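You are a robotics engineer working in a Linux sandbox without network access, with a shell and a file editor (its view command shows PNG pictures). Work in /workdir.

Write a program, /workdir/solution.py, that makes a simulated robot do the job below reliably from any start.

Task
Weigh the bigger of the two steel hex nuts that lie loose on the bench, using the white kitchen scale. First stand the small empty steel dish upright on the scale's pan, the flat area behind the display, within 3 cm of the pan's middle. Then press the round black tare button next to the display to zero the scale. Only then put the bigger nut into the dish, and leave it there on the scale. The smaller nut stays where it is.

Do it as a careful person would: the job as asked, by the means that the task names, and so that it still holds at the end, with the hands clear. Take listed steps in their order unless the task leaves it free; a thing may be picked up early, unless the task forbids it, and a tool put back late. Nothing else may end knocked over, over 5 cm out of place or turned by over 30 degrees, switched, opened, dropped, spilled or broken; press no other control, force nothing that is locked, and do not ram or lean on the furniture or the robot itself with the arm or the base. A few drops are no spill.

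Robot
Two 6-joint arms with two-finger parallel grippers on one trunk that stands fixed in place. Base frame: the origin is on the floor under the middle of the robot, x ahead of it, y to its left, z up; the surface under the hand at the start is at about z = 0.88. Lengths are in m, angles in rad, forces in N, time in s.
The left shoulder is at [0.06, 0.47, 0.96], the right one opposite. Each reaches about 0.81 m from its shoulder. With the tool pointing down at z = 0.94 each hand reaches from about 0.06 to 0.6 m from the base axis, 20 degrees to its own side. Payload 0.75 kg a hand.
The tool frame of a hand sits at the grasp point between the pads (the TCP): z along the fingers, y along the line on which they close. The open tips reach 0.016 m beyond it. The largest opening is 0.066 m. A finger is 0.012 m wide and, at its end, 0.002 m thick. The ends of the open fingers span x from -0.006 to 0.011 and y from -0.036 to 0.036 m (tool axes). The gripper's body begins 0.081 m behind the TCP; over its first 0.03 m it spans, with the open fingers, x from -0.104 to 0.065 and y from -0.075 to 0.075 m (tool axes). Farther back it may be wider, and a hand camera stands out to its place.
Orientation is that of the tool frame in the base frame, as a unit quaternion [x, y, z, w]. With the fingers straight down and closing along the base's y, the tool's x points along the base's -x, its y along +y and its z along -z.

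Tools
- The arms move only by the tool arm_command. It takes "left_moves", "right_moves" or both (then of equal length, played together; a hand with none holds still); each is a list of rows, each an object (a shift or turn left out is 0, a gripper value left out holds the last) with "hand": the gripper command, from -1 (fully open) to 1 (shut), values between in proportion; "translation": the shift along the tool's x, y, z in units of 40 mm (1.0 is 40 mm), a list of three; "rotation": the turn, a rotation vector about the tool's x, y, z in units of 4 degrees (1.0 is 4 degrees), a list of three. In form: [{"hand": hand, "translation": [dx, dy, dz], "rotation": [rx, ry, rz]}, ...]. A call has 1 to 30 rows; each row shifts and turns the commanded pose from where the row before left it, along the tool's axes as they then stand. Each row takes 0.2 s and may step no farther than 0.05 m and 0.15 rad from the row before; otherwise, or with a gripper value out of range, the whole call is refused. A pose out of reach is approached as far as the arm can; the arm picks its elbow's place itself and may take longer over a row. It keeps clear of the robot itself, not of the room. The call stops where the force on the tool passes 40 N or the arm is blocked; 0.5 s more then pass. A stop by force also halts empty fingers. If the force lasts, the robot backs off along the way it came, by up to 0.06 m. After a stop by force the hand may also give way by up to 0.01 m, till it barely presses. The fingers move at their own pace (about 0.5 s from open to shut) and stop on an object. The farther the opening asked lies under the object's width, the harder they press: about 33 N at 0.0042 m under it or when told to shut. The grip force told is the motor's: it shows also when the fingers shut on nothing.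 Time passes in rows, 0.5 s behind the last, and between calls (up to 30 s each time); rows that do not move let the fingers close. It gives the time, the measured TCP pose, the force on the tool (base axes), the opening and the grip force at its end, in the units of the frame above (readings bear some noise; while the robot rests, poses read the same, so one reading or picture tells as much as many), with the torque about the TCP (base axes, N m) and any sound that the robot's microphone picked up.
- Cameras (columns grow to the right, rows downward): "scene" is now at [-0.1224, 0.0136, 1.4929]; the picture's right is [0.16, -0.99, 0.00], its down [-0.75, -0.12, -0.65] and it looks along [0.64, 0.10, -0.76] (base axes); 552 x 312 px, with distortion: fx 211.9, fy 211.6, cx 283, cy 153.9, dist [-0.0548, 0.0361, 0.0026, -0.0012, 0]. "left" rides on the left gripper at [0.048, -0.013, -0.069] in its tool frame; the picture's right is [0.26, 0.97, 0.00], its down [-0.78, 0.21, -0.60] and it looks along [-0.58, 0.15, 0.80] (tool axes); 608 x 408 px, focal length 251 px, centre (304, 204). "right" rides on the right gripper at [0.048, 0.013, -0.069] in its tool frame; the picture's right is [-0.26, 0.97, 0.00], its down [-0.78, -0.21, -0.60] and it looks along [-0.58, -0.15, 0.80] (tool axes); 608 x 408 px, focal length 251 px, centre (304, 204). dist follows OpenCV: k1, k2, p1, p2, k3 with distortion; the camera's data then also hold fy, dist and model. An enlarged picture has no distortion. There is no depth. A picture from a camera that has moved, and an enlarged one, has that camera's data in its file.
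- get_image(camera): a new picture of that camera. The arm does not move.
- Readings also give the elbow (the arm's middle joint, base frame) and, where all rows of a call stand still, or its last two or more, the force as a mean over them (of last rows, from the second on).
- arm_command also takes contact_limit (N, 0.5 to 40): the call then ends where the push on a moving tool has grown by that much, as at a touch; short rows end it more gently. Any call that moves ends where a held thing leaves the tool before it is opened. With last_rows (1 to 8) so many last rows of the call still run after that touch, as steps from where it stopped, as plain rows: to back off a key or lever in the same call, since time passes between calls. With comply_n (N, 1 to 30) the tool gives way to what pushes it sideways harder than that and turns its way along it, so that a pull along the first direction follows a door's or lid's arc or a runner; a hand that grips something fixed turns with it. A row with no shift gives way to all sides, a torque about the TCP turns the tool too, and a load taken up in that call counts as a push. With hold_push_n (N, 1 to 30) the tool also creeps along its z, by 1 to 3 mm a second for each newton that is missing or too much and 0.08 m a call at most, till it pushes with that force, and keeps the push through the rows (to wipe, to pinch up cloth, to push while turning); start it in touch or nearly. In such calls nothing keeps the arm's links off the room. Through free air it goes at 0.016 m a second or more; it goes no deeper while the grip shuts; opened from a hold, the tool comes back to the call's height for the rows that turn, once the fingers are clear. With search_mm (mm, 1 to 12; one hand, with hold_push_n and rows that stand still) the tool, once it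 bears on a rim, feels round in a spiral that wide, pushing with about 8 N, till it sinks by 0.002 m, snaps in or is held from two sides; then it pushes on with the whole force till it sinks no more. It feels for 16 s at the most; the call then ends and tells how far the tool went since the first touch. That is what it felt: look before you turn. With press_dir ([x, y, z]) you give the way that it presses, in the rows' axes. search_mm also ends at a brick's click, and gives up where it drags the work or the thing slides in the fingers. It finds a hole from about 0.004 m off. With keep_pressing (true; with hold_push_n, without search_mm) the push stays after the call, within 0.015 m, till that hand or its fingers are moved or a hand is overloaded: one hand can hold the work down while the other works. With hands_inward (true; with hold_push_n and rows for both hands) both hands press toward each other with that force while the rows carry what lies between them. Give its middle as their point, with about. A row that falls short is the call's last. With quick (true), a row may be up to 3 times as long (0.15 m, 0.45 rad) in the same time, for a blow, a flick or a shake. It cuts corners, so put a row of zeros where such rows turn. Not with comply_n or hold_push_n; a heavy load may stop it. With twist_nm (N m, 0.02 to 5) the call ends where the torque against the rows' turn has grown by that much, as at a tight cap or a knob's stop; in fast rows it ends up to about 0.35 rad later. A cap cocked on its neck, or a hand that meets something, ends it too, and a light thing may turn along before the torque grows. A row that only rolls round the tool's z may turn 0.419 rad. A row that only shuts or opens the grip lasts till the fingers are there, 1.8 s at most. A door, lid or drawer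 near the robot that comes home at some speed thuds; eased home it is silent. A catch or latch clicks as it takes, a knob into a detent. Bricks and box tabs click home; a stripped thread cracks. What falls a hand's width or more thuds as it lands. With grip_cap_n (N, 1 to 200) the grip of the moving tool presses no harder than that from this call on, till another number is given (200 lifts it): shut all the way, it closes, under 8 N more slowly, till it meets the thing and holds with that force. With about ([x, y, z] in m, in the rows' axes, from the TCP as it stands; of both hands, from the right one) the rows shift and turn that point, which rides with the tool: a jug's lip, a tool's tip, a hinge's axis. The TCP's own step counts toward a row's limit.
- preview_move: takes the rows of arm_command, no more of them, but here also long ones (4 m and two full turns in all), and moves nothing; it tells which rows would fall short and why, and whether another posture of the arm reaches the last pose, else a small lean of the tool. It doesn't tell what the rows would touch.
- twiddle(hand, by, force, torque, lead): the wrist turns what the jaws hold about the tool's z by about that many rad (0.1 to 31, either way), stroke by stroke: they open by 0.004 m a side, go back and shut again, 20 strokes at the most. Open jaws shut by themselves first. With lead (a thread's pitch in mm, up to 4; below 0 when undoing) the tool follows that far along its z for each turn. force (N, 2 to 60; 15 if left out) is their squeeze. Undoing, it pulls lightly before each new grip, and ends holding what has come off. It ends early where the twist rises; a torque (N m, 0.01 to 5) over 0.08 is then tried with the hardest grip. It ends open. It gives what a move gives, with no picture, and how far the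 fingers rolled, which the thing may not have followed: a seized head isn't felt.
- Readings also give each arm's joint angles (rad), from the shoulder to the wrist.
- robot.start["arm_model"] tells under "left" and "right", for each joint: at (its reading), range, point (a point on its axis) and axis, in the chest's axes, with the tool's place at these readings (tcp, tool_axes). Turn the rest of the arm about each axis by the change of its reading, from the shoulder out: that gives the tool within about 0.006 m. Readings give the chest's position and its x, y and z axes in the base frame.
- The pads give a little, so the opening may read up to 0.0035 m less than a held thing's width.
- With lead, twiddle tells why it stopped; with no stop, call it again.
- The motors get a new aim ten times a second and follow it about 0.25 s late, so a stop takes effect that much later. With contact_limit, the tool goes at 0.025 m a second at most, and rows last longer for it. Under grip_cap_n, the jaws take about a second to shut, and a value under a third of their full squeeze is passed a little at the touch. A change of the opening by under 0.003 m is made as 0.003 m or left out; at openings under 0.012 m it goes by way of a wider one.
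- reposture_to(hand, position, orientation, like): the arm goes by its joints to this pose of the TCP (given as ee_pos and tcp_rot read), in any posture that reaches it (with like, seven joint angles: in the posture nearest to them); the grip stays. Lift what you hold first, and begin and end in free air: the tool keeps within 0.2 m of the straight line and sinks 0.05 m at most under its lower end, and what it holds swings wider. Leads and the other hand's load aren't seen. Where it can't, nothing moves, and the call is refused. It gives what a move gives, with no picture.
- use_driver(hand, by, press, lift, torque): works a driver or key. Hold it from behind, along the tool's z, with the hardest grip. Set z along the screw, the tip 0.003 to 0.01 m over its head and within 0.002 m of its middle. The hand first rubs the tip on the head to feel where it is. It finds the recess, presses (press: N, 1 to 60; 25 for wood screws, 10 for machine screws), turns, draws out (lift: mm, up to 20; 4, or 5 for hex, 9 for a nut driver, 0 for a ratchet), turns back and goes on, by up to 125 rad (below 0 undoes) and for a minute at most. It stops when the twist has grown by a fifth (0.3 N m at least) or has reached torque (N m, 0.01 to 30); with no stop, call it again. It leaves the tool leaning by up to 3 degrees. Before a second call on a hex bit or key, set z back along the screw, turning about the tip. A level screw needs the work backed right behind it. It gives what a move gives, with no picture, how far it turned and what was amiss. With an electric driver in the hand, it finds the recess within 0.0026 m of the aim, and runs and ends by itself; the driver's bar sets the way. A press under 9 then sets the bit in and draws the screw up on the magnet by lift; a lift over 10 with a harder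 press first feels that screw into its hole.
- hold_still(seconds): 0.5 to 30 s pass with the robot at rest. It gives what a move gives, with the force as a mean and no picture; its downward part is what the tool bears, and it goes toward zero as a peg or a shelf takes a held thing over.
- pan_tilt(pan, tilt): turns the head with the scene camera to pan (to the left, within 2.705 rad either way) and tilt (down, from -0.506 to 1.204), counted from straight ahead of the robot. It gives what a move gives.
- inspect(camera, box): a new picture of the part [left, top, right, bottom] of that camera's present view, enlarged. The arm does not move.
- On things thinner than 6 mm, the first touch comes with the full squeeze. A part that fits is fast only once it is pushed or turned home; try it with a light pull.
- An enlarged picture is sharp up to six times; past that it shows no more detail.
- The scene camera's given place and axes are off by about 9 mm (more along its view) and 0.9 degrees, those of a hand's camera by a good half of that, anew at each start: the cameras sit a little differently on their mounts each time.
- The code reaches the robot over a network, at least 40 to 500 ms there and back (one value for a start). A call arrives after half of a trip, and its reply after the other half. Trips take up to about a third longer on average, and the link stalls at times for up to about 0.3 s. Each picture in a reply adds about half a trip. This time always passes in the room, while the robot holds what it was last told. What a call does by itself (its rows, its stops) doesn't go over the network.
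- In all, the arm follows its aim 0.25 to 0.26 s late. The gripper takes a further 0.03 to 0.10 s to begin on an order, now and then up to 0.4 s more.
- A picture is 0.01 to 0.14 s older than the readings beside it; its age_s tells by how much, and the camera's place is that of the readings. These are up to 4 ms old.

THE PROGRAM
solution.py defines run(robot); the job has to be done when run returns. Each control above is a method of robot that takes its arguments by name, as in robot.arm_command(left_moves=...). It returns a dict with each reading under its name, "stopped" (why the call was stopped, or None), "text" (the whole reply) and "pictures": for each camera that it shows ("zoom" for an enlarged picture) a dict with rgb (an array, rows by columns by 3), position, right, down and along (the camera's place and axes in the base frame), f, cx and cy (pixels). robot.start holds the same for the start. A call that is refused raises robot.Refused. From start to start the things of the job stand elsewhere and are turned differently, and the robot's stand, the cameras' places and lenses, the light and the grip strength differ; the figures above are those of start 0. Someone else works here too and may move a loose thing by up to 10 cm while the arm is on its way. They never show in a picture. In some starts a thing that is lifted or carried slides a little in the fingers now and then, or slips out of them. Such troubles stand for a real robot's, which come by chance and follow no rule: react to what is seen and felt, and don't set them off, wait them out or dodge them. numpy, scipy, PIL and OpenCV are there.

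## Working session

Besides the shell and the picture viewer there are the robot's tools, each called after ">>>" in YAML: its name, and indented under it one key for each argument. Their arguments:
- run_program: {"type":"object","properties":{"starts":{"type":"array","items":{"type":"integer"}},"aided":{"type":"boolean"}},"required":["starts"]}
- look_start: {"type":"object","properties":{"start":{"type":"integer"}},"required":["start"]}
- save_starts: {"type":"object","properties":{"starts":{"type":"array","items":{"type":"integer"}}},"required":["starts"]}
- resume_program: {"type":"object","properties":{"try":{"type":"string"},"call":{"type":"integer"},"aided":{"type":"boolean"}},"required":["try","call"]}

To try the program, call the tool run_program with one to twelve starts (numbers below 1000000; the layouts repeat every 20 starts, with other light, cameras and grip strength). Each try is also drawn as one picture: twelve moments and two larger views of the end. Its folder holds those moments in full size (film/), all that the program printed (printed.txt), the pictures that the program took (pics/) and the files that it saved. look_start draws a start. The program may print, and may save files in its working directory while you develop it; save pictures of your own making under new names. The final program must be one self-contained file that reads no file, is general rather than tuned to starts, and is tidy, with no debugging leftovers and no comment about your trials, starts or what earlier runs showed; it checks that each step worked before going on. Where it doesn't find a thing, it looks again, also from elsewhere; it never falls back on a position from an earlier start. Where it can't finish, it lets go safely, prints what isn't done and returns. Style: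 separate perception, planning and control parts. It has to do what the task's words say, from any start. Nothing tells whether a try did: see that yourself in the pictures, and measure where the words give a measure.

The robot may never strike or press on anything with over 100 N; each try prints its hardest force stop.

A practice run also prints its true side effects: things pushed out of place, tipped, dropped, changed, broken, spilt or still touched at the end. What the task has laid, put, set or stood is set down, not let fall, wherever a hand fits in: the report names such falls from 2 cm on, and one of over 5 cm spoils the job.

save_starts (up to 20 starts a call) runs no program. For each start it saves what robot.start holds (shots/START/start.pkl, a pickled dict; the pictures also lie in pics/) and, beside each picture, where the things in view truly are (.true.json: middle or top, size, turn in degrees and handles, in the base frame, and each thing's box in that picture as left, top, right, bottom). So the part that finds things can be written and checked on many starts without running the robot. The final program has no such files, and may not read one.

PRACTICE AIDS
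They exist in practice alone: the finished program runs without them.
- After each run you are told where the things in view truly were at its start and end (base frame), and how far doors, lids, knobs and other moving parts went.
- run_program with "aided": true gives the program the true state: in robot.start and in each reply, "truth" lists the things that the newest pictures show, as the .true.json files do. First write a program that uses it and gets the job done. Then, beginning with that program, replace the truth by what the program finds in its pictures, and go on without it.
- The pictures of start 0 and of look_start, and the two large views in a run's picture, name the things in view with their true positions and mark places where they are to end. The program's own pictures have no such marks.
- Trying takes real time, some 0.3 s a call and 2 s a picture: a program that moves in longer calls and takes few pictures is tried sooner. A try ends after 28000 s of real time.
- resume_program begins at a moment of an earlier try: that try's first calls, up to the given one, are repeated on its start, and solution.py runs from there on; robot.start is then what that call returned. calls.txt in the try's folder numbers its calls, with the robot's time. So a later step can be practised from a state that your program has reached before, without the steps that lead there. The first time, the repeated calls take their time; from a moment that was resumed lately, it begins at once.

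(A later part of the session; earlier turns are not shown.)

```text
truly, at the end (base frame, m): grit dish middle [0.299, -0.137, 0.898], turned 58.0 degrees; kitchen scale pan top [0.408, 0.06, 0.898], turned -90.0 degrees; kitchen scale tare button middle [0.304, 0.005, 0.899], slid to -0.0 (shut 0.0, open 0.002); m-sixteen hex nut middle [0.271, 0.251, 0.886], turned -160.0 degrees; right wood screw middle [0.56, 0.32, 0.925], slid to -0.0 (shut 0.0, open 0.018); kitchen scale middle [0.39, 0.06, 0.889], turned -90.0 degrees; right wire nail middle [0.56, 0.155, 0.926], slid to 0.0 (shut 0.0, open 0.016); nailed rail middle [0.56, 0.19, 0.897], turned -90.0 degrees; screwed cleat middle [0.56, 0.36, 0.897], turned -90.0 degrees; plywood feeder base middle [0.57, -0.21, 0.886], turned -87.0 degrees; beech makers plaque middle [0.56, -0.37, 0.887], turned -93.0 degrees; beech peg middle [0.64, 0.19, 0.926], slid to 0.0 (shut 0.0, open 0.014); pegged joint middle [0.64, 0.19, 0.9], turned -90.0 degrees; old batten middle [0.635, 0.36, 0.897], turned -90.0 degrees; glue gun switch middle [0.704, -0.26, 0.921], turned to -0.0 degrees (shut 0.0, open 60.0)
truly, parts that move: kitchen scale tare button slides from 0 (shut) to 2 (open) mm: -0 at the start, -0 to -0 on the way, -0 at the end; right wire nail slides from 0 (shut) to 16 (open) mm: 0 at the start, 0 to 0 on the way, 0 at the end; right wood screw slides from 0 (shut) to 18 (open) mm: -0 at the start, -0 to -0 on the way, -0 at the end; beech peg slides from 0 (shut) to 14 (open) mm: 0 at the start, 0 to 0 on the way, 0 at the end; glue gun switch turns from 0 (shut) to 60 (open) degrees: -0 at the start, -0 to -0 on the way, -0 at the end; left wood screw slides from 0 (shut) to 18 (open) mm: -0 at the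 start, -0 to -0 on the way, -0 at the end
park [ 1.5     1.6    -2.5     4.      7.9999  2.    ]
park [ 2.1 -1.4 -1.6  2.   8.  -2. ]
Traceback (most recent call last):
  File "solution.py", line 807, in run
    try: _run(r)
         ~~~~^^^
  File "solution.py", line 786, in run
    robot.tag='scale'; L.picture('scene',boxfor(v,[sc@np.array([a,b,0]) for a in(-.135,.135) for b in(-.1,.1)]))
                                                   ~~^~~~~~~~~~~~~~~~~~
ValueError: matmul: Input operand 0 does not have enough dimensions (has 0, gufunc core with signature (n?,k),(k,m?)->(n?,m?) requires 1)

start 8: the program crashed; ended at 6 s after 6 calls; force stops 0; side effects: none; picture: runs/008_start8/film.png
truly, at the start (base frame, m): grit dish middle [0.393, -0.181, 0.898], turned -104.0 degrees; kitchen scale pan top [0.358, 0.01, 0.898], turned -90.0 degrees; kitchen scale tare button middle [0.254, -0.045, 0.899], slid to -0.0 (shut 0.0, open 0.002); m-sixteen hex nut middle [0.234, 0.192, 0.886], turned -135.0 degrees; kitchen scale middle [0.34, 0.01, 0.889], turned -90.0 degrees; right wire nail middle [0.51, 0.105, 0.926], slid to 0.0 (shut 0.0, open 0.016); m-ten hex nut middle [0.36, 0.26, 0.884], turned -90.0 degrees; left wire nail middle [0.51, 0.175, 0.926], slid to 0.0 (shut 0.0, open 0.016); plywood feeder base middle [0.52, -0.26, 0.886], turned -87.0 degrees; nailed rail middle [0.51, 0.14, 0.897], turned -90.0 degrees; mesh vent frame middle [0.545, -0.06, 0.889], turned -92.0 degrees; right wood screw middle [0.51, 0.27, 0.925], slid to -0.0 (shut 0.0, open 0.018); beech peg middle [0.59, 0.14, 0.926], slid to 0.0 (shut 0.0, open 0.014); pegged joint middle [0.59, 0.14, 0.9], turned -90.0 degrees; beech makers plaque middle [0.51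, -0.42, 0.887], turned -93.0 degrees; screwed cleat middle [0.51, 0.31, 0.897], turned -90.0 degrees
truly, at the end (base frame, m): grit dish middle [0.393, -0.181, 0.898], turned -104.0 degrees; kitchen scale pan top [0.358, 0.01, 0.898], turned -90.0 degrees; kitchen scale tare button middle [0.254, -0.045, 0.899], slid to -0.0 (shut 0.0, open 0.002); m-sixteen hex nut middle [0.234, 0.192, 0.886], turned -135.0 degrees; m-ten hex nut middle [0.36, 0.26, 0.884], turned -90.0 degrees; right wood screw middle [0.51, 0.27, 0.925], slid to -0.0 (shut 0.0, open 0.018); left wire nail middle [0.51, 0.175, 0.926], slid to 0.0 (shut 0.0, open 0.016); screwed cleat middle [0.51, 0.31, 0.897], turned -90.0 degrees; plywood feeder base middle [0.52, -0.26, 0.886], turned -87.0 degrees; right wire nail middle [0.51, 0.105, 0.926], slid to 0.0 (shut 0.0, open 0.016); nailed rail middle [0.51, 0.14, 0.897], turned -90.0 degrees; beech makers plaque middle [0.51, -0.42, 0.887], turned -93.0 degrees; kitchen scale middle [0.34, 0.01, 0.889], turned -90.0 degrees; beech peg middle [0.59, 0.14, 0.926], slid to 0.0 (shut 0.0, open 0.014); old batten middle [0.585, 0.31, 0.897], turned -90.0 degrees; pegged joint middle [0.59, 0.14, 0.9], turned -90.0 degrees
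truly, parts that move: kitchen scale tare button slides from 0 (shut) to 2 (open) mm: -0 at the start, -0 to -0 on the way, -0 at the end; right wire nail slides from 0 (shut) to 16 (open) mm: 0 at the start, 0 to 0 on the way, 0 at the end; left wire nail slides from 0 (shut) to 16 (open) mm: 0 at the start, 0 to 0 on the way, 0 at the end; right wood screw slides from 0 (shut) to 18 (open) mm: -0 at the start, -0 to -0 on the way, -0 at the end; beech peg slides from 0 (shut) to 14 (open) mm: 0 at the start, 0 to 0 on the way, 0 at the end; left wood screw slides from 0 (shut) to 18 (open) mm: -0 at the start, -0 to -0 on the way, -0 at the end; old screw slides from 0 (shut) to 18 (open) mm: 18 at the start, 18 to 18 on the way, 18 at the end
park [ 2.3     4.6    -2.1    -9.9998  9.9998  2.    ]
park [ 2.5     0.9    -5.3    -5.9999  9.9999 -3.9999]
Traceback (most recent call last):
  File "solution.py", line 807, in run
    try: _run(r)
         ~~~~^^^
  File "solution.py", line 786, in run
    robot.tag='scale'; L.picture('scene',boxfor(v,[sc@np.array([a,b,0]) for a in(-.135,.135) for b in(-.1,.1)]))
                                                   ~~^~~~~~~~~~~~~~~~~~
ValueError: matmul: Input operand 0 does not have enough dimensions (has 0, gufunc core with signature (n?,k),(k,m?)->(n?,m?) requires 1)

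start 9: the program ran to its end; ended at 9 s after 9 calls; force stops 0; side effects: none; picture: runs/008_start9/film.png
truly, at the start (base frame, m): grit dish middle [0.376, -0.147, 0.898], turned 150.0 degrees; kitchen scale pan top [0.408, 0.06, 0.898], turned -90.0 degrees; kitchen scale tare button middle [0.304, 0.005, 0.899], slid to -0.0 (shut 0.0, open 0.002); m-sixteen hex nut middle [0.341, 0.205, 0.886], turned 119.0 degrees; kitchen scale middle [0.39, 0.06, 0.889], turned -90.0 degrees; m-ten hex nut middle [0.41, 0.31, 0.884], turned -90.0 degrees; right wire nail middle [0.56, 0.155, 0.926], slid to 0.0 (shut 0.0, open 0.016); left wire nail middle [0.56, 0.225, 0.926], slid to 0.0 (shut 0.0, open 0.016); nailed rail middle [0.56, 0.19, 0.897], turned -90.0 degrees; right wood screw middle [0.56, 0.32, 0.925], slid to -0.0 (shut 0.0, open 0.018); beech peg middle [0.64, 0.19, 0.926], slid to 0.0 (shut 0.0, open 0.014); screwed cleat middle [0.56, 0.36, 0.897], turned -90.0 degrees; left wood screw middle [0.56, 0.4, 0.925], slid to -0.0 (shut 0.0, open 0.018); pegged joint middle [0.64, 0.19, 0.9], turned -90.0 degrees; plywood feeder base middle [0.57, -0.21, 0.886], turned -87.0 degrees; mesh vent frame middle [0.595, -0.01, 0.889], turned -92.0 degrees
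truly, at the end (base frame, m): grit dish middle [0.376, -0.147, 0.898], turned 150.0 degrees; kitchen scale pan top [0.408, 0.06, 0.898], turned -90.0 degrees; kitchen scale tare button middle [0.304, 0.005, 0.899], slid to -0.0 (shut 0.0, open 0.002); m-sixteen hex nut middle [0.341, 0.205, 0.886], turned 119.0 degrees; m-ten hex nut middle [0.41, 0.31, 0.884], turned -90.0 degrees; left wire nail middle [0.56, 0.225, 0.926], slid to 0.0 (shut 0.0, open 0.016); right wood screw middle [0.56, 0.32, 0.925], slid to -0.0 (shut 0.0, open 0.018); kitchen scale middle [0.39, 0.06, 0.889], turned -90.0 degrees; right wire nail middle [0.56, 0.155, 0.926], slid to 0.0 (shut 0.0, open 0.016); nailed rail middle [0.56, 0.19, 0.897], turned -90.0 degrees; left wood screw middle [0.56, 0.4, 0.925], slid to -0.0 (shut 0.0, open 0.018); screwed cleat middle [0.56, 0.36, 0.897], turned -90.0 degrees; plywood feeder base middle [0.57, -0.21, 0.886], turned -87.0 degrees; beech makers plaque middle [0.56, -0.37, 0.887], turned -93.0 degrees; beech peg middle [0.64, 0.19, 0.926], slid to 0.0 (shut 0.0, open 0.014); pegged joint middle [0.64, 0.19, 0.9], turned -90.0 degrees
truly, parts that move: kitchen scale tare button slides from 0 (shut) to 2 (open) mm: -0 at the start, -0 to -0 on the way, -0 at the end; right wire nail slides from 0 (shut) to 16 (open) mm: 0 at the start, 0 to 0 on the way, 0 at the end; left wire nail slides from 0 (shut) to 16 (open) mm: 0 at the start, 0 to 0 on the way, 0 at the end; right wood screw slides from 0 (shut) to 18 (open) mm: -0 at the start, -0 to -0 on the way, -0 at the end; beech peg slides from 0 (shut) to 14 (open) mm: 0 at the start, 0 to 0 on the way, 0 at the end; left wood screw slides from 0 (shut) to 18 (open) mm: -0 at the start,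 -0 to -0 on the way, -0 at the end
park [ 2.      0.3    -2.6     2.      7.9999  7.9999]
park [ 1.8     0.7    -3.1    -7.9999  7.9999 -2.    ]

start 10: the program crashed; ended at 9 s after 6 calls; force stops 0; side effects: none; picture: runs/008_start10/film.png
truly, at the start (base frame, m): grit dish middle [0.33, -0.192, 0.898], turned -113.0 degrees; kitchen scale pan top [0.358, 0.06, 0.898], turned -90.0 degrees; kitchen scale tare button middle [0.254, 0.005, 0.899], slid to -0.0 (shut 0.0, open 0.002); m-sixteen hex nut middle [0.401, 0.336, 0.886], turned 101.0 degrees; kitchen scale middle [0.34, 0.06, 0.889], turned -90.0 degrees; m-ten hex nut middle [0.36, 0.31, 0.884], turned -90.0 degrees; plywood feeder base middle [0.52, -0.21, 0.886], turned -87.0 degrees; nailed rail middle [0.51, 0.19, 0.897], turned -90.0 degrees; mesh vent frame middle [0.545, -0.01, 0.889], turned -92.0 degrees; beech peg middle [0.59, 0.19, 0.926], slid to 0.0 (shut 0.0, open 0.014); pegged joint middle [0.59, 0.19, 0.9], turned -90.0 degrees; beech makers plaque middle [0.51, -0.37, 0.887], turned -93.0 degrees; screwed cleat middle [0.51, 0.36, 0.897], turned -90.0 degrees
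truly, at the end (base frame, m): grit dish middle [0.33, -0.192, 0.898], turned -113.0 degrees; kitchen scale pan top [0.358, 0.06, 0.898], turned -90.0 degrees; kitchen scale tare button middle [0.254, 0.005, 0.899], slid to -0.0 (shut 0.0, open 0.002); m-sixteen hex nut middle [0.401, 0.336, 0.886], turned 101.0 degrees; m-ten hex nut middle [0.36, 0.31, 0.884], turned -90.0 degrees; nailed rail middle [0.51, 0.19, 0.897], turned -90.0 degrees; kitchen scale middle [0.34, 0.06, 0.889], turned -90.0 degrees; plywood feeder base middle [0.52, -0.21, 0.886], turned -87.0 degrees; screwed cleat middle [0.51, 0.36, 0.897], turned -90.0 degrees; beech makers plaque middle [0.51, -0.37, 0.887], turned -93.0 degrees; beech peg middle [0.59, 0.19, 0.926], slid to 0.0 (shut 0.0, open 0.014); pegged joint middle [0.59, 0.19, 0.9], turned -90.0 degrees; old batten middle [0.585, 0.36, 0.897], turned -90.0 degrees; glue gun switch middle [0.654, -0.26, 0.921], turned to -0.0 degrees (shut 0.0, open 60.0); mesh vent frame middle [0.545, -0.01, 0.889], turned -92.0 degrees; glue gun middle [0.702, -0.245, 0.897], turned 90.0 degrees
truly, parts that move: kitchen scale tare button slides from 0 (shut) to 2 (open) mm: -0 at the start, -0 to -0 on the way, -0 at the end; beech peg slides from 0 (shut) to 14 (open) mm: 0 at the start, 0 to 0 on the way, 0 at the end; glue gun switch turns from 0 (shut) to 60 (open) degrees: -0 at the start, -0 to -0 on the way, -0 at the end; left wire nail slides from 0 (shut) to 16 (open) mm: 0 at the start, 0 to 0 on the way, 0 at the end; right wood screw slides from 0 (shut) to 18 (open) mm: -0 at the start, -0 to -0 on the way, -0 at the end; right wire nail slides from 0 (shut) to 16 (open) mm: 0 at the start, 0 to 0 on the way, 0 at the end;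 left wood screw slides from 0 (shut) to 18 (open) mm: -0 at the start, -0 to -0 on the way, -0 at the end
park [ 1.3     1.4    -3.1     5.9999  9.9999  2.    ]
park [ 1.6    -1.2    -2.5    -4.      7.9999  2.    ]
Traceback (most recent call last):
  File "solution.py", line 807, in run
    try: _run(r)
         ~~~~^^^
  File "solution.py", line 786, in run
    robot.tag='scale'; L.picture('scene',boxfor(v,[sc@np.array([a,b,0]) for a in(-.135,.135) for b in(-.1,.1)]))
                                                   ~~^~~~~~~~~~~~~~~~~~
ValueError: matmul: Input operand 0 does not have enough dimensions (has 0, gufunc core with signature (n?,k),(k,m?)->(n?,m?) requires 1)

start 11: the program crashed; ended at 7 s after 6 calls; force stops 0; side effects: none; picture: runs/008_start11/film.png
truly, at the start (base frame, m): grit dish middle [0.369, -0.358, 0.898], turned -119.0 degrees; kitchen scale pan top [0.408, -0.04, 0.898], turned -90.0 degrees; kitchen scale tare button middle [0.304, -0.095, 0.899], slid to -0.0 (shut 0.0, open 0.002); m-sixteen hex nut middle [0.346, 0.232, 0.886], turned -48.0 degrees; kitchen scale middle [0.39, -0.04, 0.889], turned -90.0 degrees; m-ten hex nut middle [0.41, 0.21, 0.884], turned -90.0 degrees; plywood feeder base middle [0.57, -0.31, 0.886], turned -87.0 degrees; right wire nail middle [0.56, 0.055, 0.926], slid to 0.0 (shut 0.0, open 0.016); left wire nail middle [0.56, 0.125, 0.926], slid to 0.0 (shut 0.0, open 0.016); nailed rail middle [0.56, 0.09, 0.897], turned -90.0 degrees; beech makers plaque middle [0.56, -0.47, 0.887], turned -93.0 degrees; right wood screw middle [0.56, 0.22, 0.925], slid to -0.0 (shut 0.0, open 0.018); mesh vent frame middle [0.595, -0.11, 0.889], turned -92.0 degrees; beech peg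 middle [0.64, 0.09, 0.926], slid to 0.0 (shut 0.0, open 0.014); screwed cleat middle [0.56, 0.26, 0.897], turned -90.0 degrees; pegged joint middle [0.64, 0.09, 0.9], turned -90.0 degrees
truly, at the end (base frame, m): grit dish middle [0.369, -0.358, 0.898], turned -119.0 degrees; kitchen scale pan top [0.408, -0.04, 0.898], turned -90.0 degrees; kitchen scale tare button middle [0.304, -0.095, 0.899], slid to -0.0 (shut 0.0, open 0.002); m-sixteen hex nut middle [0.346, 0.232, 0.886], turned -48.0 degrees; right wood screw middle [0.56, 0.22, 0.925], slid to -0.0 (shut 0.0, open 0.018); screwed cleat middle [0.56, 0.26, 0.897], turned -90.0 degrees; kitchen scale middle [0.39, -0.04, 0.889], turned -90.0 degrees; left wire nail middle [0.56, 0.125, 0.926], slid to 0.0 (shut 0.0, open 0.016); plywood feeder base middle [0.57, -0.31, 0.886], turned -87.0 degrees; right wire nail middle [0.56, 0.055, 0.926], slid to 0.0 (shut 0.0, open 0.016); nailed rail middle [0.56, 0.09, 0.897], turned -90.0 degrees; old batten middle [0.635, 0.26, 0.897], turned -90.0 degrees; mesh vent frame middle [0.595, -0.11, 0.889], turned -92.0 degrees; beech peg middle [0.64, 0.09, 0.926], slid to 0.0 (shut 0.0, open 0.014); beech makers plaque middle [0.56, -0.47, 0.887], turned -93.0 degrees; rough spare door middle [0.585, 0.46, 0.886], turned -88.0 degrees
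truly, parts that move: kitchen scale tare button slides from 0 (shut) to 2 (open) mm: -0 at the start, -0 to -0 on the way, -0 at the end; right wire nail slides from 0 (shut) to 16 (open) mm: 0 at the start, 0 to 0 on the way, 0 at the end; left wire nail slides from 0 (shut) to 16 (open) mm: 0 at the start, 0 to 0 on the way, 0 at the end; right wood screw slides from 0 (shut) to 18 (open) mm: -0 at the start, -0 to -0 on the way, -0 at the end; beech peg slides from 0 (shut) to 14 (open) mm: 0 at the start, 0 to 0 on the way, 0 at the end; glue gun switch turns from 0 (shut) to 60 (open) degrees: -0 at the start, -0 to -0 on the way, -0 at the end; left wood screw slides from 0 (shut) to 18 (open) mm: -0 at the start, -0 to -0 on the way, -0 at the end
park [ 1.1     0.4    -3.4    -3.9999 13.9997 -3.9999]
park [ 0.1  0.8  0.6 -2.  -2.  -4. ]
Traceback (most recent call last):
  File "solution.py", line 807, in run
    try: _run(r)
         ~~~~^^^
  File "solution.py", line 786, in run
    robot.tag='scale'; L.picture('scene',boxfor(v,[sc@np.array([a,b,0]) for a in(-.135,.135) for b in(-.1,.1)]))
                                                   ~~^~~~~~~~~~~~~~~~~~
ValueError: matmul: Input operand 0 does not have enough dimensions (has 0, gufunc core with signature (n?,k),(k,m?)->(n?,m?) requires 1)

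start 12: the program ran to its end; ended at 11 s after 9 calls; force stops 0; side effects: none; picture: runs/008_start12/film.png
truly, at the start (base frame, m): grit dish middle [0.361, -0.101, 0.898], turned 9.0 degrees; kitchen scale pan top [0.408, 0.11, 0.898], turned -90.0 degrees; kitchen scale tare button middle [0.304, 0.055, 0.899], slid to -0.0 (shut 0.0, open 0.002); m-sixteen hex nut middle [0.278, 0.225, 0.886], turned 83.0 degrees; kitchen scale middle [0.39, 0.11, 0.889], turned -90.0 degrees; m-ten hex nut middle [0.41, 0.36, 0.884], turned -90.0 degrees; right wire nail middle [0.56, 0.205, 0.926], slid to 0.0 (shut 0.0, open 0.016); left wire nail middle [0.56, 0.275, 0.926], slid to 0.0 (shut 0.0, open 0.016); nailed rail middle [0.56, 0.24, 0.897], turned -90.0 degrees; plywood feeder base middle [0.57, -0.16, 0.886], turned -87.0 degrees; right wood screw middle [0.56, 0.37, 0.925], slid to -0.0 (shut 0.0, open 0.018); mesh vent frame middle [0.595, 0.04, 0.889], turned -92.0 degrees; beech peg middle [0.64, 0.24, 0.926], slid to 0.0 (shut 0.0, open 0.014); pegged joint middle [0.64, 0.24, 0.9], turned -90.0 degrees; screwed cleat middle [0.56, 0.41, 0.897], turned -90.0 degrees; beech makers plaque middle [0.56, -0.32, 0.887], turned -93.0 degrees
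truly, at the end (base frame, m): grit dish middle [0.361, -0.101, 0.898], turned 9.0 degrees; kitchen scale pan top [0.408, 0.11, 0.898], turned -90.0 degrees; kitchen scale tare button middle [0.304, 0.055, 0.899], slid to -0.0 (shut 0.0, open 0.002); m-sixteen hex nut middle [0.278, 0.225, 0.886], turned 83.0 degrees; m-ten hex nut middle [0.41, 0.36, 0.884], turned -90.0 degrees; kitchen scale middle [0.39, 0.11, 0.889], turned -90.0 degrees; left wire nail middle [0.56, 0.275, 0.926], slid to 0.0 (shut 0.0, open 0.016); right wire nail middle [0.56, 0.205, 0.926], slid to 0.0 (shut 0.0, open 0.016); right wood screw middle [0.56, 0.37, 0.925], slid to -0.0 (shut 0.0, open 0.018); nailed rail middle [0.56, 0.24, 0.897], turned -90.0 degrees; beech makers plaque middle [0.56, -0.32, 0.887], turned -93.0 degrees; plywood feeder base middle [0.57, -0.16, 0.886], turned -87.0 degrees; screwed cleat middle [0.56, 0.41, 0.897], turned -90.0 degrees; beech peg middle [0.64, 0.24, 0.926], slid to 0.0 (shut 0.0, open 0.014); pegged joint middle [0.64, 0.24, 0.9], turned -90.0 degrees; rough ramp board middle [0.38, -0.57, 0.889], turned 0.0 degrees
truly, parts that move: kitchen scale tare button slides from 0 (shut) to 2 (open) mm: -0 at the start, -0 to -0 on the way, -0 at the end; right wire nail slides from 0 (shut) to 16 (open) mm: 0 at the start, 0 to 0 on the way, 0 at the end; left wire nail slides from 0 (shut) to 16 (open) mm: 0 at the start, 0 to 0 on the way, 0 at the end; right wood screw slides from 0 (shut) to 18 (open) mm: -0 at the start, -0 to -0 on the way, -0 at the end; beech peg slides from 0 (shut) to 14 (open) mm: 0 at the start, 0 to 0 on the way, 0 at the end; left wood screw slides from 0 (shut) to 18 (open) mm: -0 at the start, -0 to -0 on the way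, -0 at the end
park [ 2.4     0.2    -3.6     5.9999  9.9999 -2.    ]
park [ 2.2     0.6    -3.7    -2.     11.9999  0.    ]

start 15: the program crashed; ended at 7 s after 6 calls; force stops 0; side effects: none; picture: runs/008_start15/film.png
truly, at the start (base frame, m): grit dish middle [0.427, -0.225, 0.898], turned 146.0 degrees; kitchen scale pan top [0.458, 0.01, 0.898], turned -90.0 degrees; kitchen scale tare button middle [0.354, -0.045, 0.899], slid to -0.0 (shut 0.0, open 0.002); m-sixteen hex nut middle [0.498, 0.254, 0.886], turned 178.0 degrees; kitchen scale middle [0.44, 0.01, 0.889], turned -90.0 degrees; m-ten hex nut middle [0.46, 0.26, 0.884], turned -90.0 degrees; right wire nail middle [0.61, 0.105, 0.926], slid to 0.0 (shut 0.0, open 0.016); left wire nail middle [0.61, 0.175, 0.926], slid to 0.0 (shut 0.0, open 0.016); nailed rail middle [0.61, 0.14, 0.897], turned -90.0 degrees; plywood feeder base middle [0.62, -0.26, 0.886], turned -87.0 degrees; right wood screw middle [0.61, 0.27, 0.925], slid to -0.0 (shut 0.0, open 0.018); mesh vent frame middle [0.645, -0.06, 0.889], turned -92.0 degrees; beech makers plaque middle [0.61, -0.42, 0.887], turned -93.0 degrees; beech peg middle [0.69, 0.14, 0.926], slid to 0.0 (shut 0.0, open 0.014); screwed cleat middle [0.61, 0.31, 0.897], turned -90.0 degrees
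truly, at the end (base frame, m): grit dish middle [0.427, -0.225, 0.898], turned 146.0 degrees; kitchen scale pan top [0.458, 0.01, 0.898], turned -90.0 degrees; kitchen scale tare button middle [0.354, -0.045, 0.899], slid to -0.0 (shut 0.0, open 0.002); m-sixteen hex nut middle [0.498, 0.254, 0.886], turned 178.0 degrees; m-ten hex nut middle [0.46, 0.26, 0.884], turned -90.0 degrees; right wood screw middle [0.61, 0.27, 0.925], slid to -0.0 (shut 0.0, open 0.018); left wire nail middle [0.61, 0.175, 0.926], slid to 0.0 (shut 0.0, open 0.016); left wood screw middle [0.61, 0.35, 0.925], slid to -0.0 (shut 0.0, open 0.018); kitchen scale middle [0.44, 0.01, 0.889], turned -90.0 degrees; screwed cleat middle [0.61, 0.31, 0.897], turned -90.0 degrees; right wire nail middle [0.61, 0.105, 0.926], slid to 0.0 (shut 0.0, open 0.016); nailed rail middle [0.61, 0.14, 0.897], turned -90.0 degrees; plywood feeder base middle [0.62, -0.26, 0.886], turned -87.0 degrees; beech makers plaque middle [0.61, -0.42, 0.887], turned -93.0 degrees; beech peg middle [0.69, 0.14, 0.926], slid to 0.0 (shut 0.0, open 0.014); old batten middle [0.685, 0.31, 0.897], turned -90.0 degrees
truly, parts that move: kitchen scale tare button slides from 0 (shut) to 2 (open) mm: -0 at the start, -0 to -0 on the way, -0 at the end; right wire nail slides from 0 (shut) to 16 (open) mm: 0 at the start, 0 to 0 on the way, 0 at the end; left wire nail slides from 0 (shut) to 16 (open) mm: 0 at the start, 0 to 0 on the way, 0 at the end; right wood screw slides from 0 (shut) to 18 (open) mm: -0 at the start, -0 to -0 on the way, -0 at the end; beech peg slides from 0 (shut) to 14 (open) mm: 0 at the start, 0 to 0 on the way, 0 at the end; left wood screw slides from 0 (shut) to 18 (open) mm: -0 at the start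, -0 to -0 on the way, -0 at the end
park [ 0.3     2.2    -3.9     4.      9.9999  0.    ]
park [ 1.8    -0.3    -3.2    -5.9999  7.9999 -2.    ]
Traceback (most recent call last):
  File "solution.py", line 807, in run
    try: _run(r)
         ~~~~^^^
  File "solution.py", line 786, in run
    robot.tag='scale'; L.picture('scene',boxfor(v,[sc@np.array([a,b,0]) for a in(-.135,.135) for b in(-.1,.1)]))
                                                   ~~^~~~~~~~~~~~~~~~~~
ValueError: matmul: Input operand 0 does not have enough dimensions (has 0, gufunc core with signature (n?,k),(k,m?)->(n?,m?) requires 1)

start 17: the program ran to its end; ended at 7 s after 9 calls; force stops 0; side effects: none; picture: runs/008_start17/film.png
truly, at the start (base frame, m): grit dish middle [0.301, -0.168, 0.898], turned -177.0 degrees; kitchen scale pan top [0.408, 0.11, 0.898], turned -90.0 degrees; kitchen scale tare button middle [0.304, 0.055, 0.899], slid to -0.0 (shut 0.0, open 0.002); m-sixteen hex nut middle [0.464, 0.395, 0.886], turned 108.0 degrees; kitchen scale middle [0.39, 0.11, 0.889], turned -90.0 degrees; right wire nail middle [0.56, 0.205, 0.926], slid to 0.0 (shut 0.0, open 0.016); m-ten hex nut middle [0.41, 0.36, 0.884], turned -90.0 degrees; left wire nail middle [0.56, 0.275, 0.926], slid to 0.0 (shut 0.0, open 0.016); nailed rail middle [0.56, 0.24, 0.897], turned -90.0 degrees; mesh vent frame middle [0.595, 0.04, 0.889], turned -92.0 degrees; beech peg middle [0.64, 0.24, 0.926], slid to 0.0 (shut 0.0, open 0.014); plywood feeder base middle [0.57, -0.16, 0.886], turned -87.0 degrees; pegged joint middle [0.64, 0.24, 0.9], turned -90.0 degrees; screwed cleat middle [0.56, 0.41, 0.897], turned -90.0 degrees; beech makers plaque middle [0.56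, -0.32, 0.887], turned -93.0 degrees
truly, at the end (base frame, m): grit dish middle [0.301, -0.168, 0.898], turned -177.0 degrees; kitchen scale pan top [0.408, 0.11, 0.898], turned -90.0 degrees; kitchen scale tare button middle [0.304, 0.055, 0.899], slid to -0.0 (shut 0.0, open 0.002); m-sixteen hex nut middle [0.464, 0.395, 0.886], turned 108.0 degrees; m-ten hex nut middle [0.41, 0.36, 0.884], turned -90.0 degrees; kitchen scale middle [0.39, 0.11, 0.889], turned -90.0 degrees; left wire nail middle [0.56, 0.275, 0.926], slid to 0.0 (shut 0.0, open 0.016); right wire nail middle [0.56, 0.205, 0.926], slid to 0.0 (shut 0.0, open 0.016); nailed rail middle [0.56, 0.24, 0.897], turned -90.0 degrees; beech makers plaque middle [0.56, -0.32, 0.887], turned -93.0 degrees; plywood feeder base middle [0.57, -0.16, 0.886], turned -87.0 degrees; screwed cleat middle [0.56, 0.41, 0.897], turned -90.0 degrees; beech peg middle [0.64, 0.24, 0.926], slid to 0.0 (shut 0.0, open 0.014); pegged joint middle [0.64, 0.24, 0.9], turned -90.0 degrees; rough ramp board middle [0.38, -0.57, 0.889], turned 0.0 degrees; old batten middle [0.635, 0.41, 0.897], turned -90.0 degrees
truly, parts that move: kitchen scale tare button slides from 0 (shut) to 2 (open) mm: -0 at the start, -0 to -0 on the way, -0 at the end; right wire nail slides from 0 (shut) to 16 (open) mm: 0 at the start, 0 to 0 on the way, 0 at the end; left wire nail slides from 0 (shut) to 16 (open) mm: 0 at the start, 0 to 0 on the way, 0 at the end; beech peg slides from 0 (shut) to 14 (open) mm: 0 at the start, 0 to 0 on the way, 0 at the end; right wood screw slides from 0 (shut) to 18 (open) mm: -0 at the start, -0 to -0 on the way, -0 at the end; left wood screw slides from 0 (shut) to 18 (open) mm: -0 at the start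, -0 to -0 on the way, -0 at the end
park [ 1.6    -0.3    -3.6     7.9999  9.9999 -2.    ]
park [ 3.6    -0.6    -4.9    -7.9998 15.9996  0.    ]

start 19: the program ran to its end; ended at 7 s after 9 calls; force stops 0; side effects: none; picture: runs/008_start19/film.png
truly, at the start (base frame, m): grit dish middle [0.447, -0.217, 0.898], turned 120.0 degrees; kitchen scale pan top [0.408, 0.06, 0.898], turned -90.0 degrees; kitchen scale tare button middle [0.304, 0.005, 0.899], slid to -0.0 (shut 0.0, open 0.002); m-sixteen hex nut middle [0.307, 0.238, 0.886], turned -31.0 degrees; kitchen scale middle [0.39, 0.06, 0.889], turned -90.0 degrees; m-ten hex nut middle [0.41, 0.31, 0.884], turned -90.0 degrees; right wire nail middle [0.56, 0.155, 0.926], slid to 0.0 (shut 0.0, open 0.016); left wire nail middle [0.56, 0.225, 0.926], slid to 0.0 (shut 0.0, open 0.016); nailed rail middle [0.56, 0.19, 0.897], turned -90.0 degrees; mesh vent frame middle [0.595, -0.01, 0.889], turned -92.0 degrees; plywood feeder base middle [0.57, -0.21, 0.886], turned -87.0 degrees; right wood screw middle [0.56, 0.32, 0.925], slid to -0.0 (shut 0.0, open 0.018); beech peg middle [0.64, 0.19, 0.926], slid to 0.0 (shut 0.0, open 0.014); pegged joint middle [0.64, 0.19, 0.9], turned -90.0 degrees; screwed cleat middle [0.56, 0.36, 0.897], turned -90.0 degrees
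truly, at the end (base frame, m): grit dish middle [0.447, -0.217, 0.898], turned 120.0 degrees; kitchen scale pan top [0.408, 0.06, 0.898], turned -90.0 degrees; kitchen scale tare button middle [0.304, 0.005, 0.899], slid to -0.0 (shut 0.0, open 0.002); m-sixteen hex nut middle [0.307, 0.238, 0.886], turned -31.0 degrees; m-ten hex nut middle [0.41, 0.31, 0.884], turned -90.0 degrees; left wire nail middle [0.56, 0.225, 0.926], slid to 0.0 (shut 0.0, open 0.016); right wood screw middle [0.56, 0.32, 0.925], slid to -0.0 (shut 0.0, open 0.018); kitchen scale middle [0.39, 0.06, 0.889], turned -90.0 degrees; right wire nail middle [0.56, 0.155, 0.926], slid to 0.0 (shut 0.0, open 0.016); nailed rail middle [0.56, 0.19, 0.897], turned -90.0 degrees; screwed cleat middle [0.56, 0.36, 0.897], turned -90.0 degrees; plywood feeder base middle [0.57, -0.21, 0.886], turned -87.0 degrees; beech makers plaque middle [0.56, -0.37, 0.887], turned -93.0 degrees; beech peg middle [0.64, 0.19, 0.926], slid to 0.0 (shut 0.0, open 0.014); pegged joint middle [0.64, 0.19, 0.9], turned -90.0 degrees; old batten middle [0.635, 0.36, 0.897], turned -90.0 degrees
truly, parts that move: kitchen scale tare button slides from 0 (shut) to 2 (open) mm: -0 at the start, -0 to -0 on the way, -0 at the end; right wire nail slides from 0 (shut) to 16 (open) mm: 0 at the start, 0 to 0 on the way, 0 at the end; left wire nail slides from 0 (shut) to 16 (open) mm: 0 at the start, 0 to 0 on the way, 0 at the end; right wood screw slides from 0 (shut) to 18 (open) mm: -0 at the start, -0 to -0 on the way, -0 at the end; beech peg slides from 0 (shut) to 14 (open) mm: 0 at the start, 0 to 0 on the way, 0 at the end; left wood screw slides from 0 (shut) to 18 (open) mm: -0 at the start, -0 to -0 on the way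, -0 at the end
park [ 0.3     0.5    -3.2     0.      9.9999 -2.    ]
park [ 2.6    -1.7    -2.     -3.9999  9.9999 -5.9999]
```

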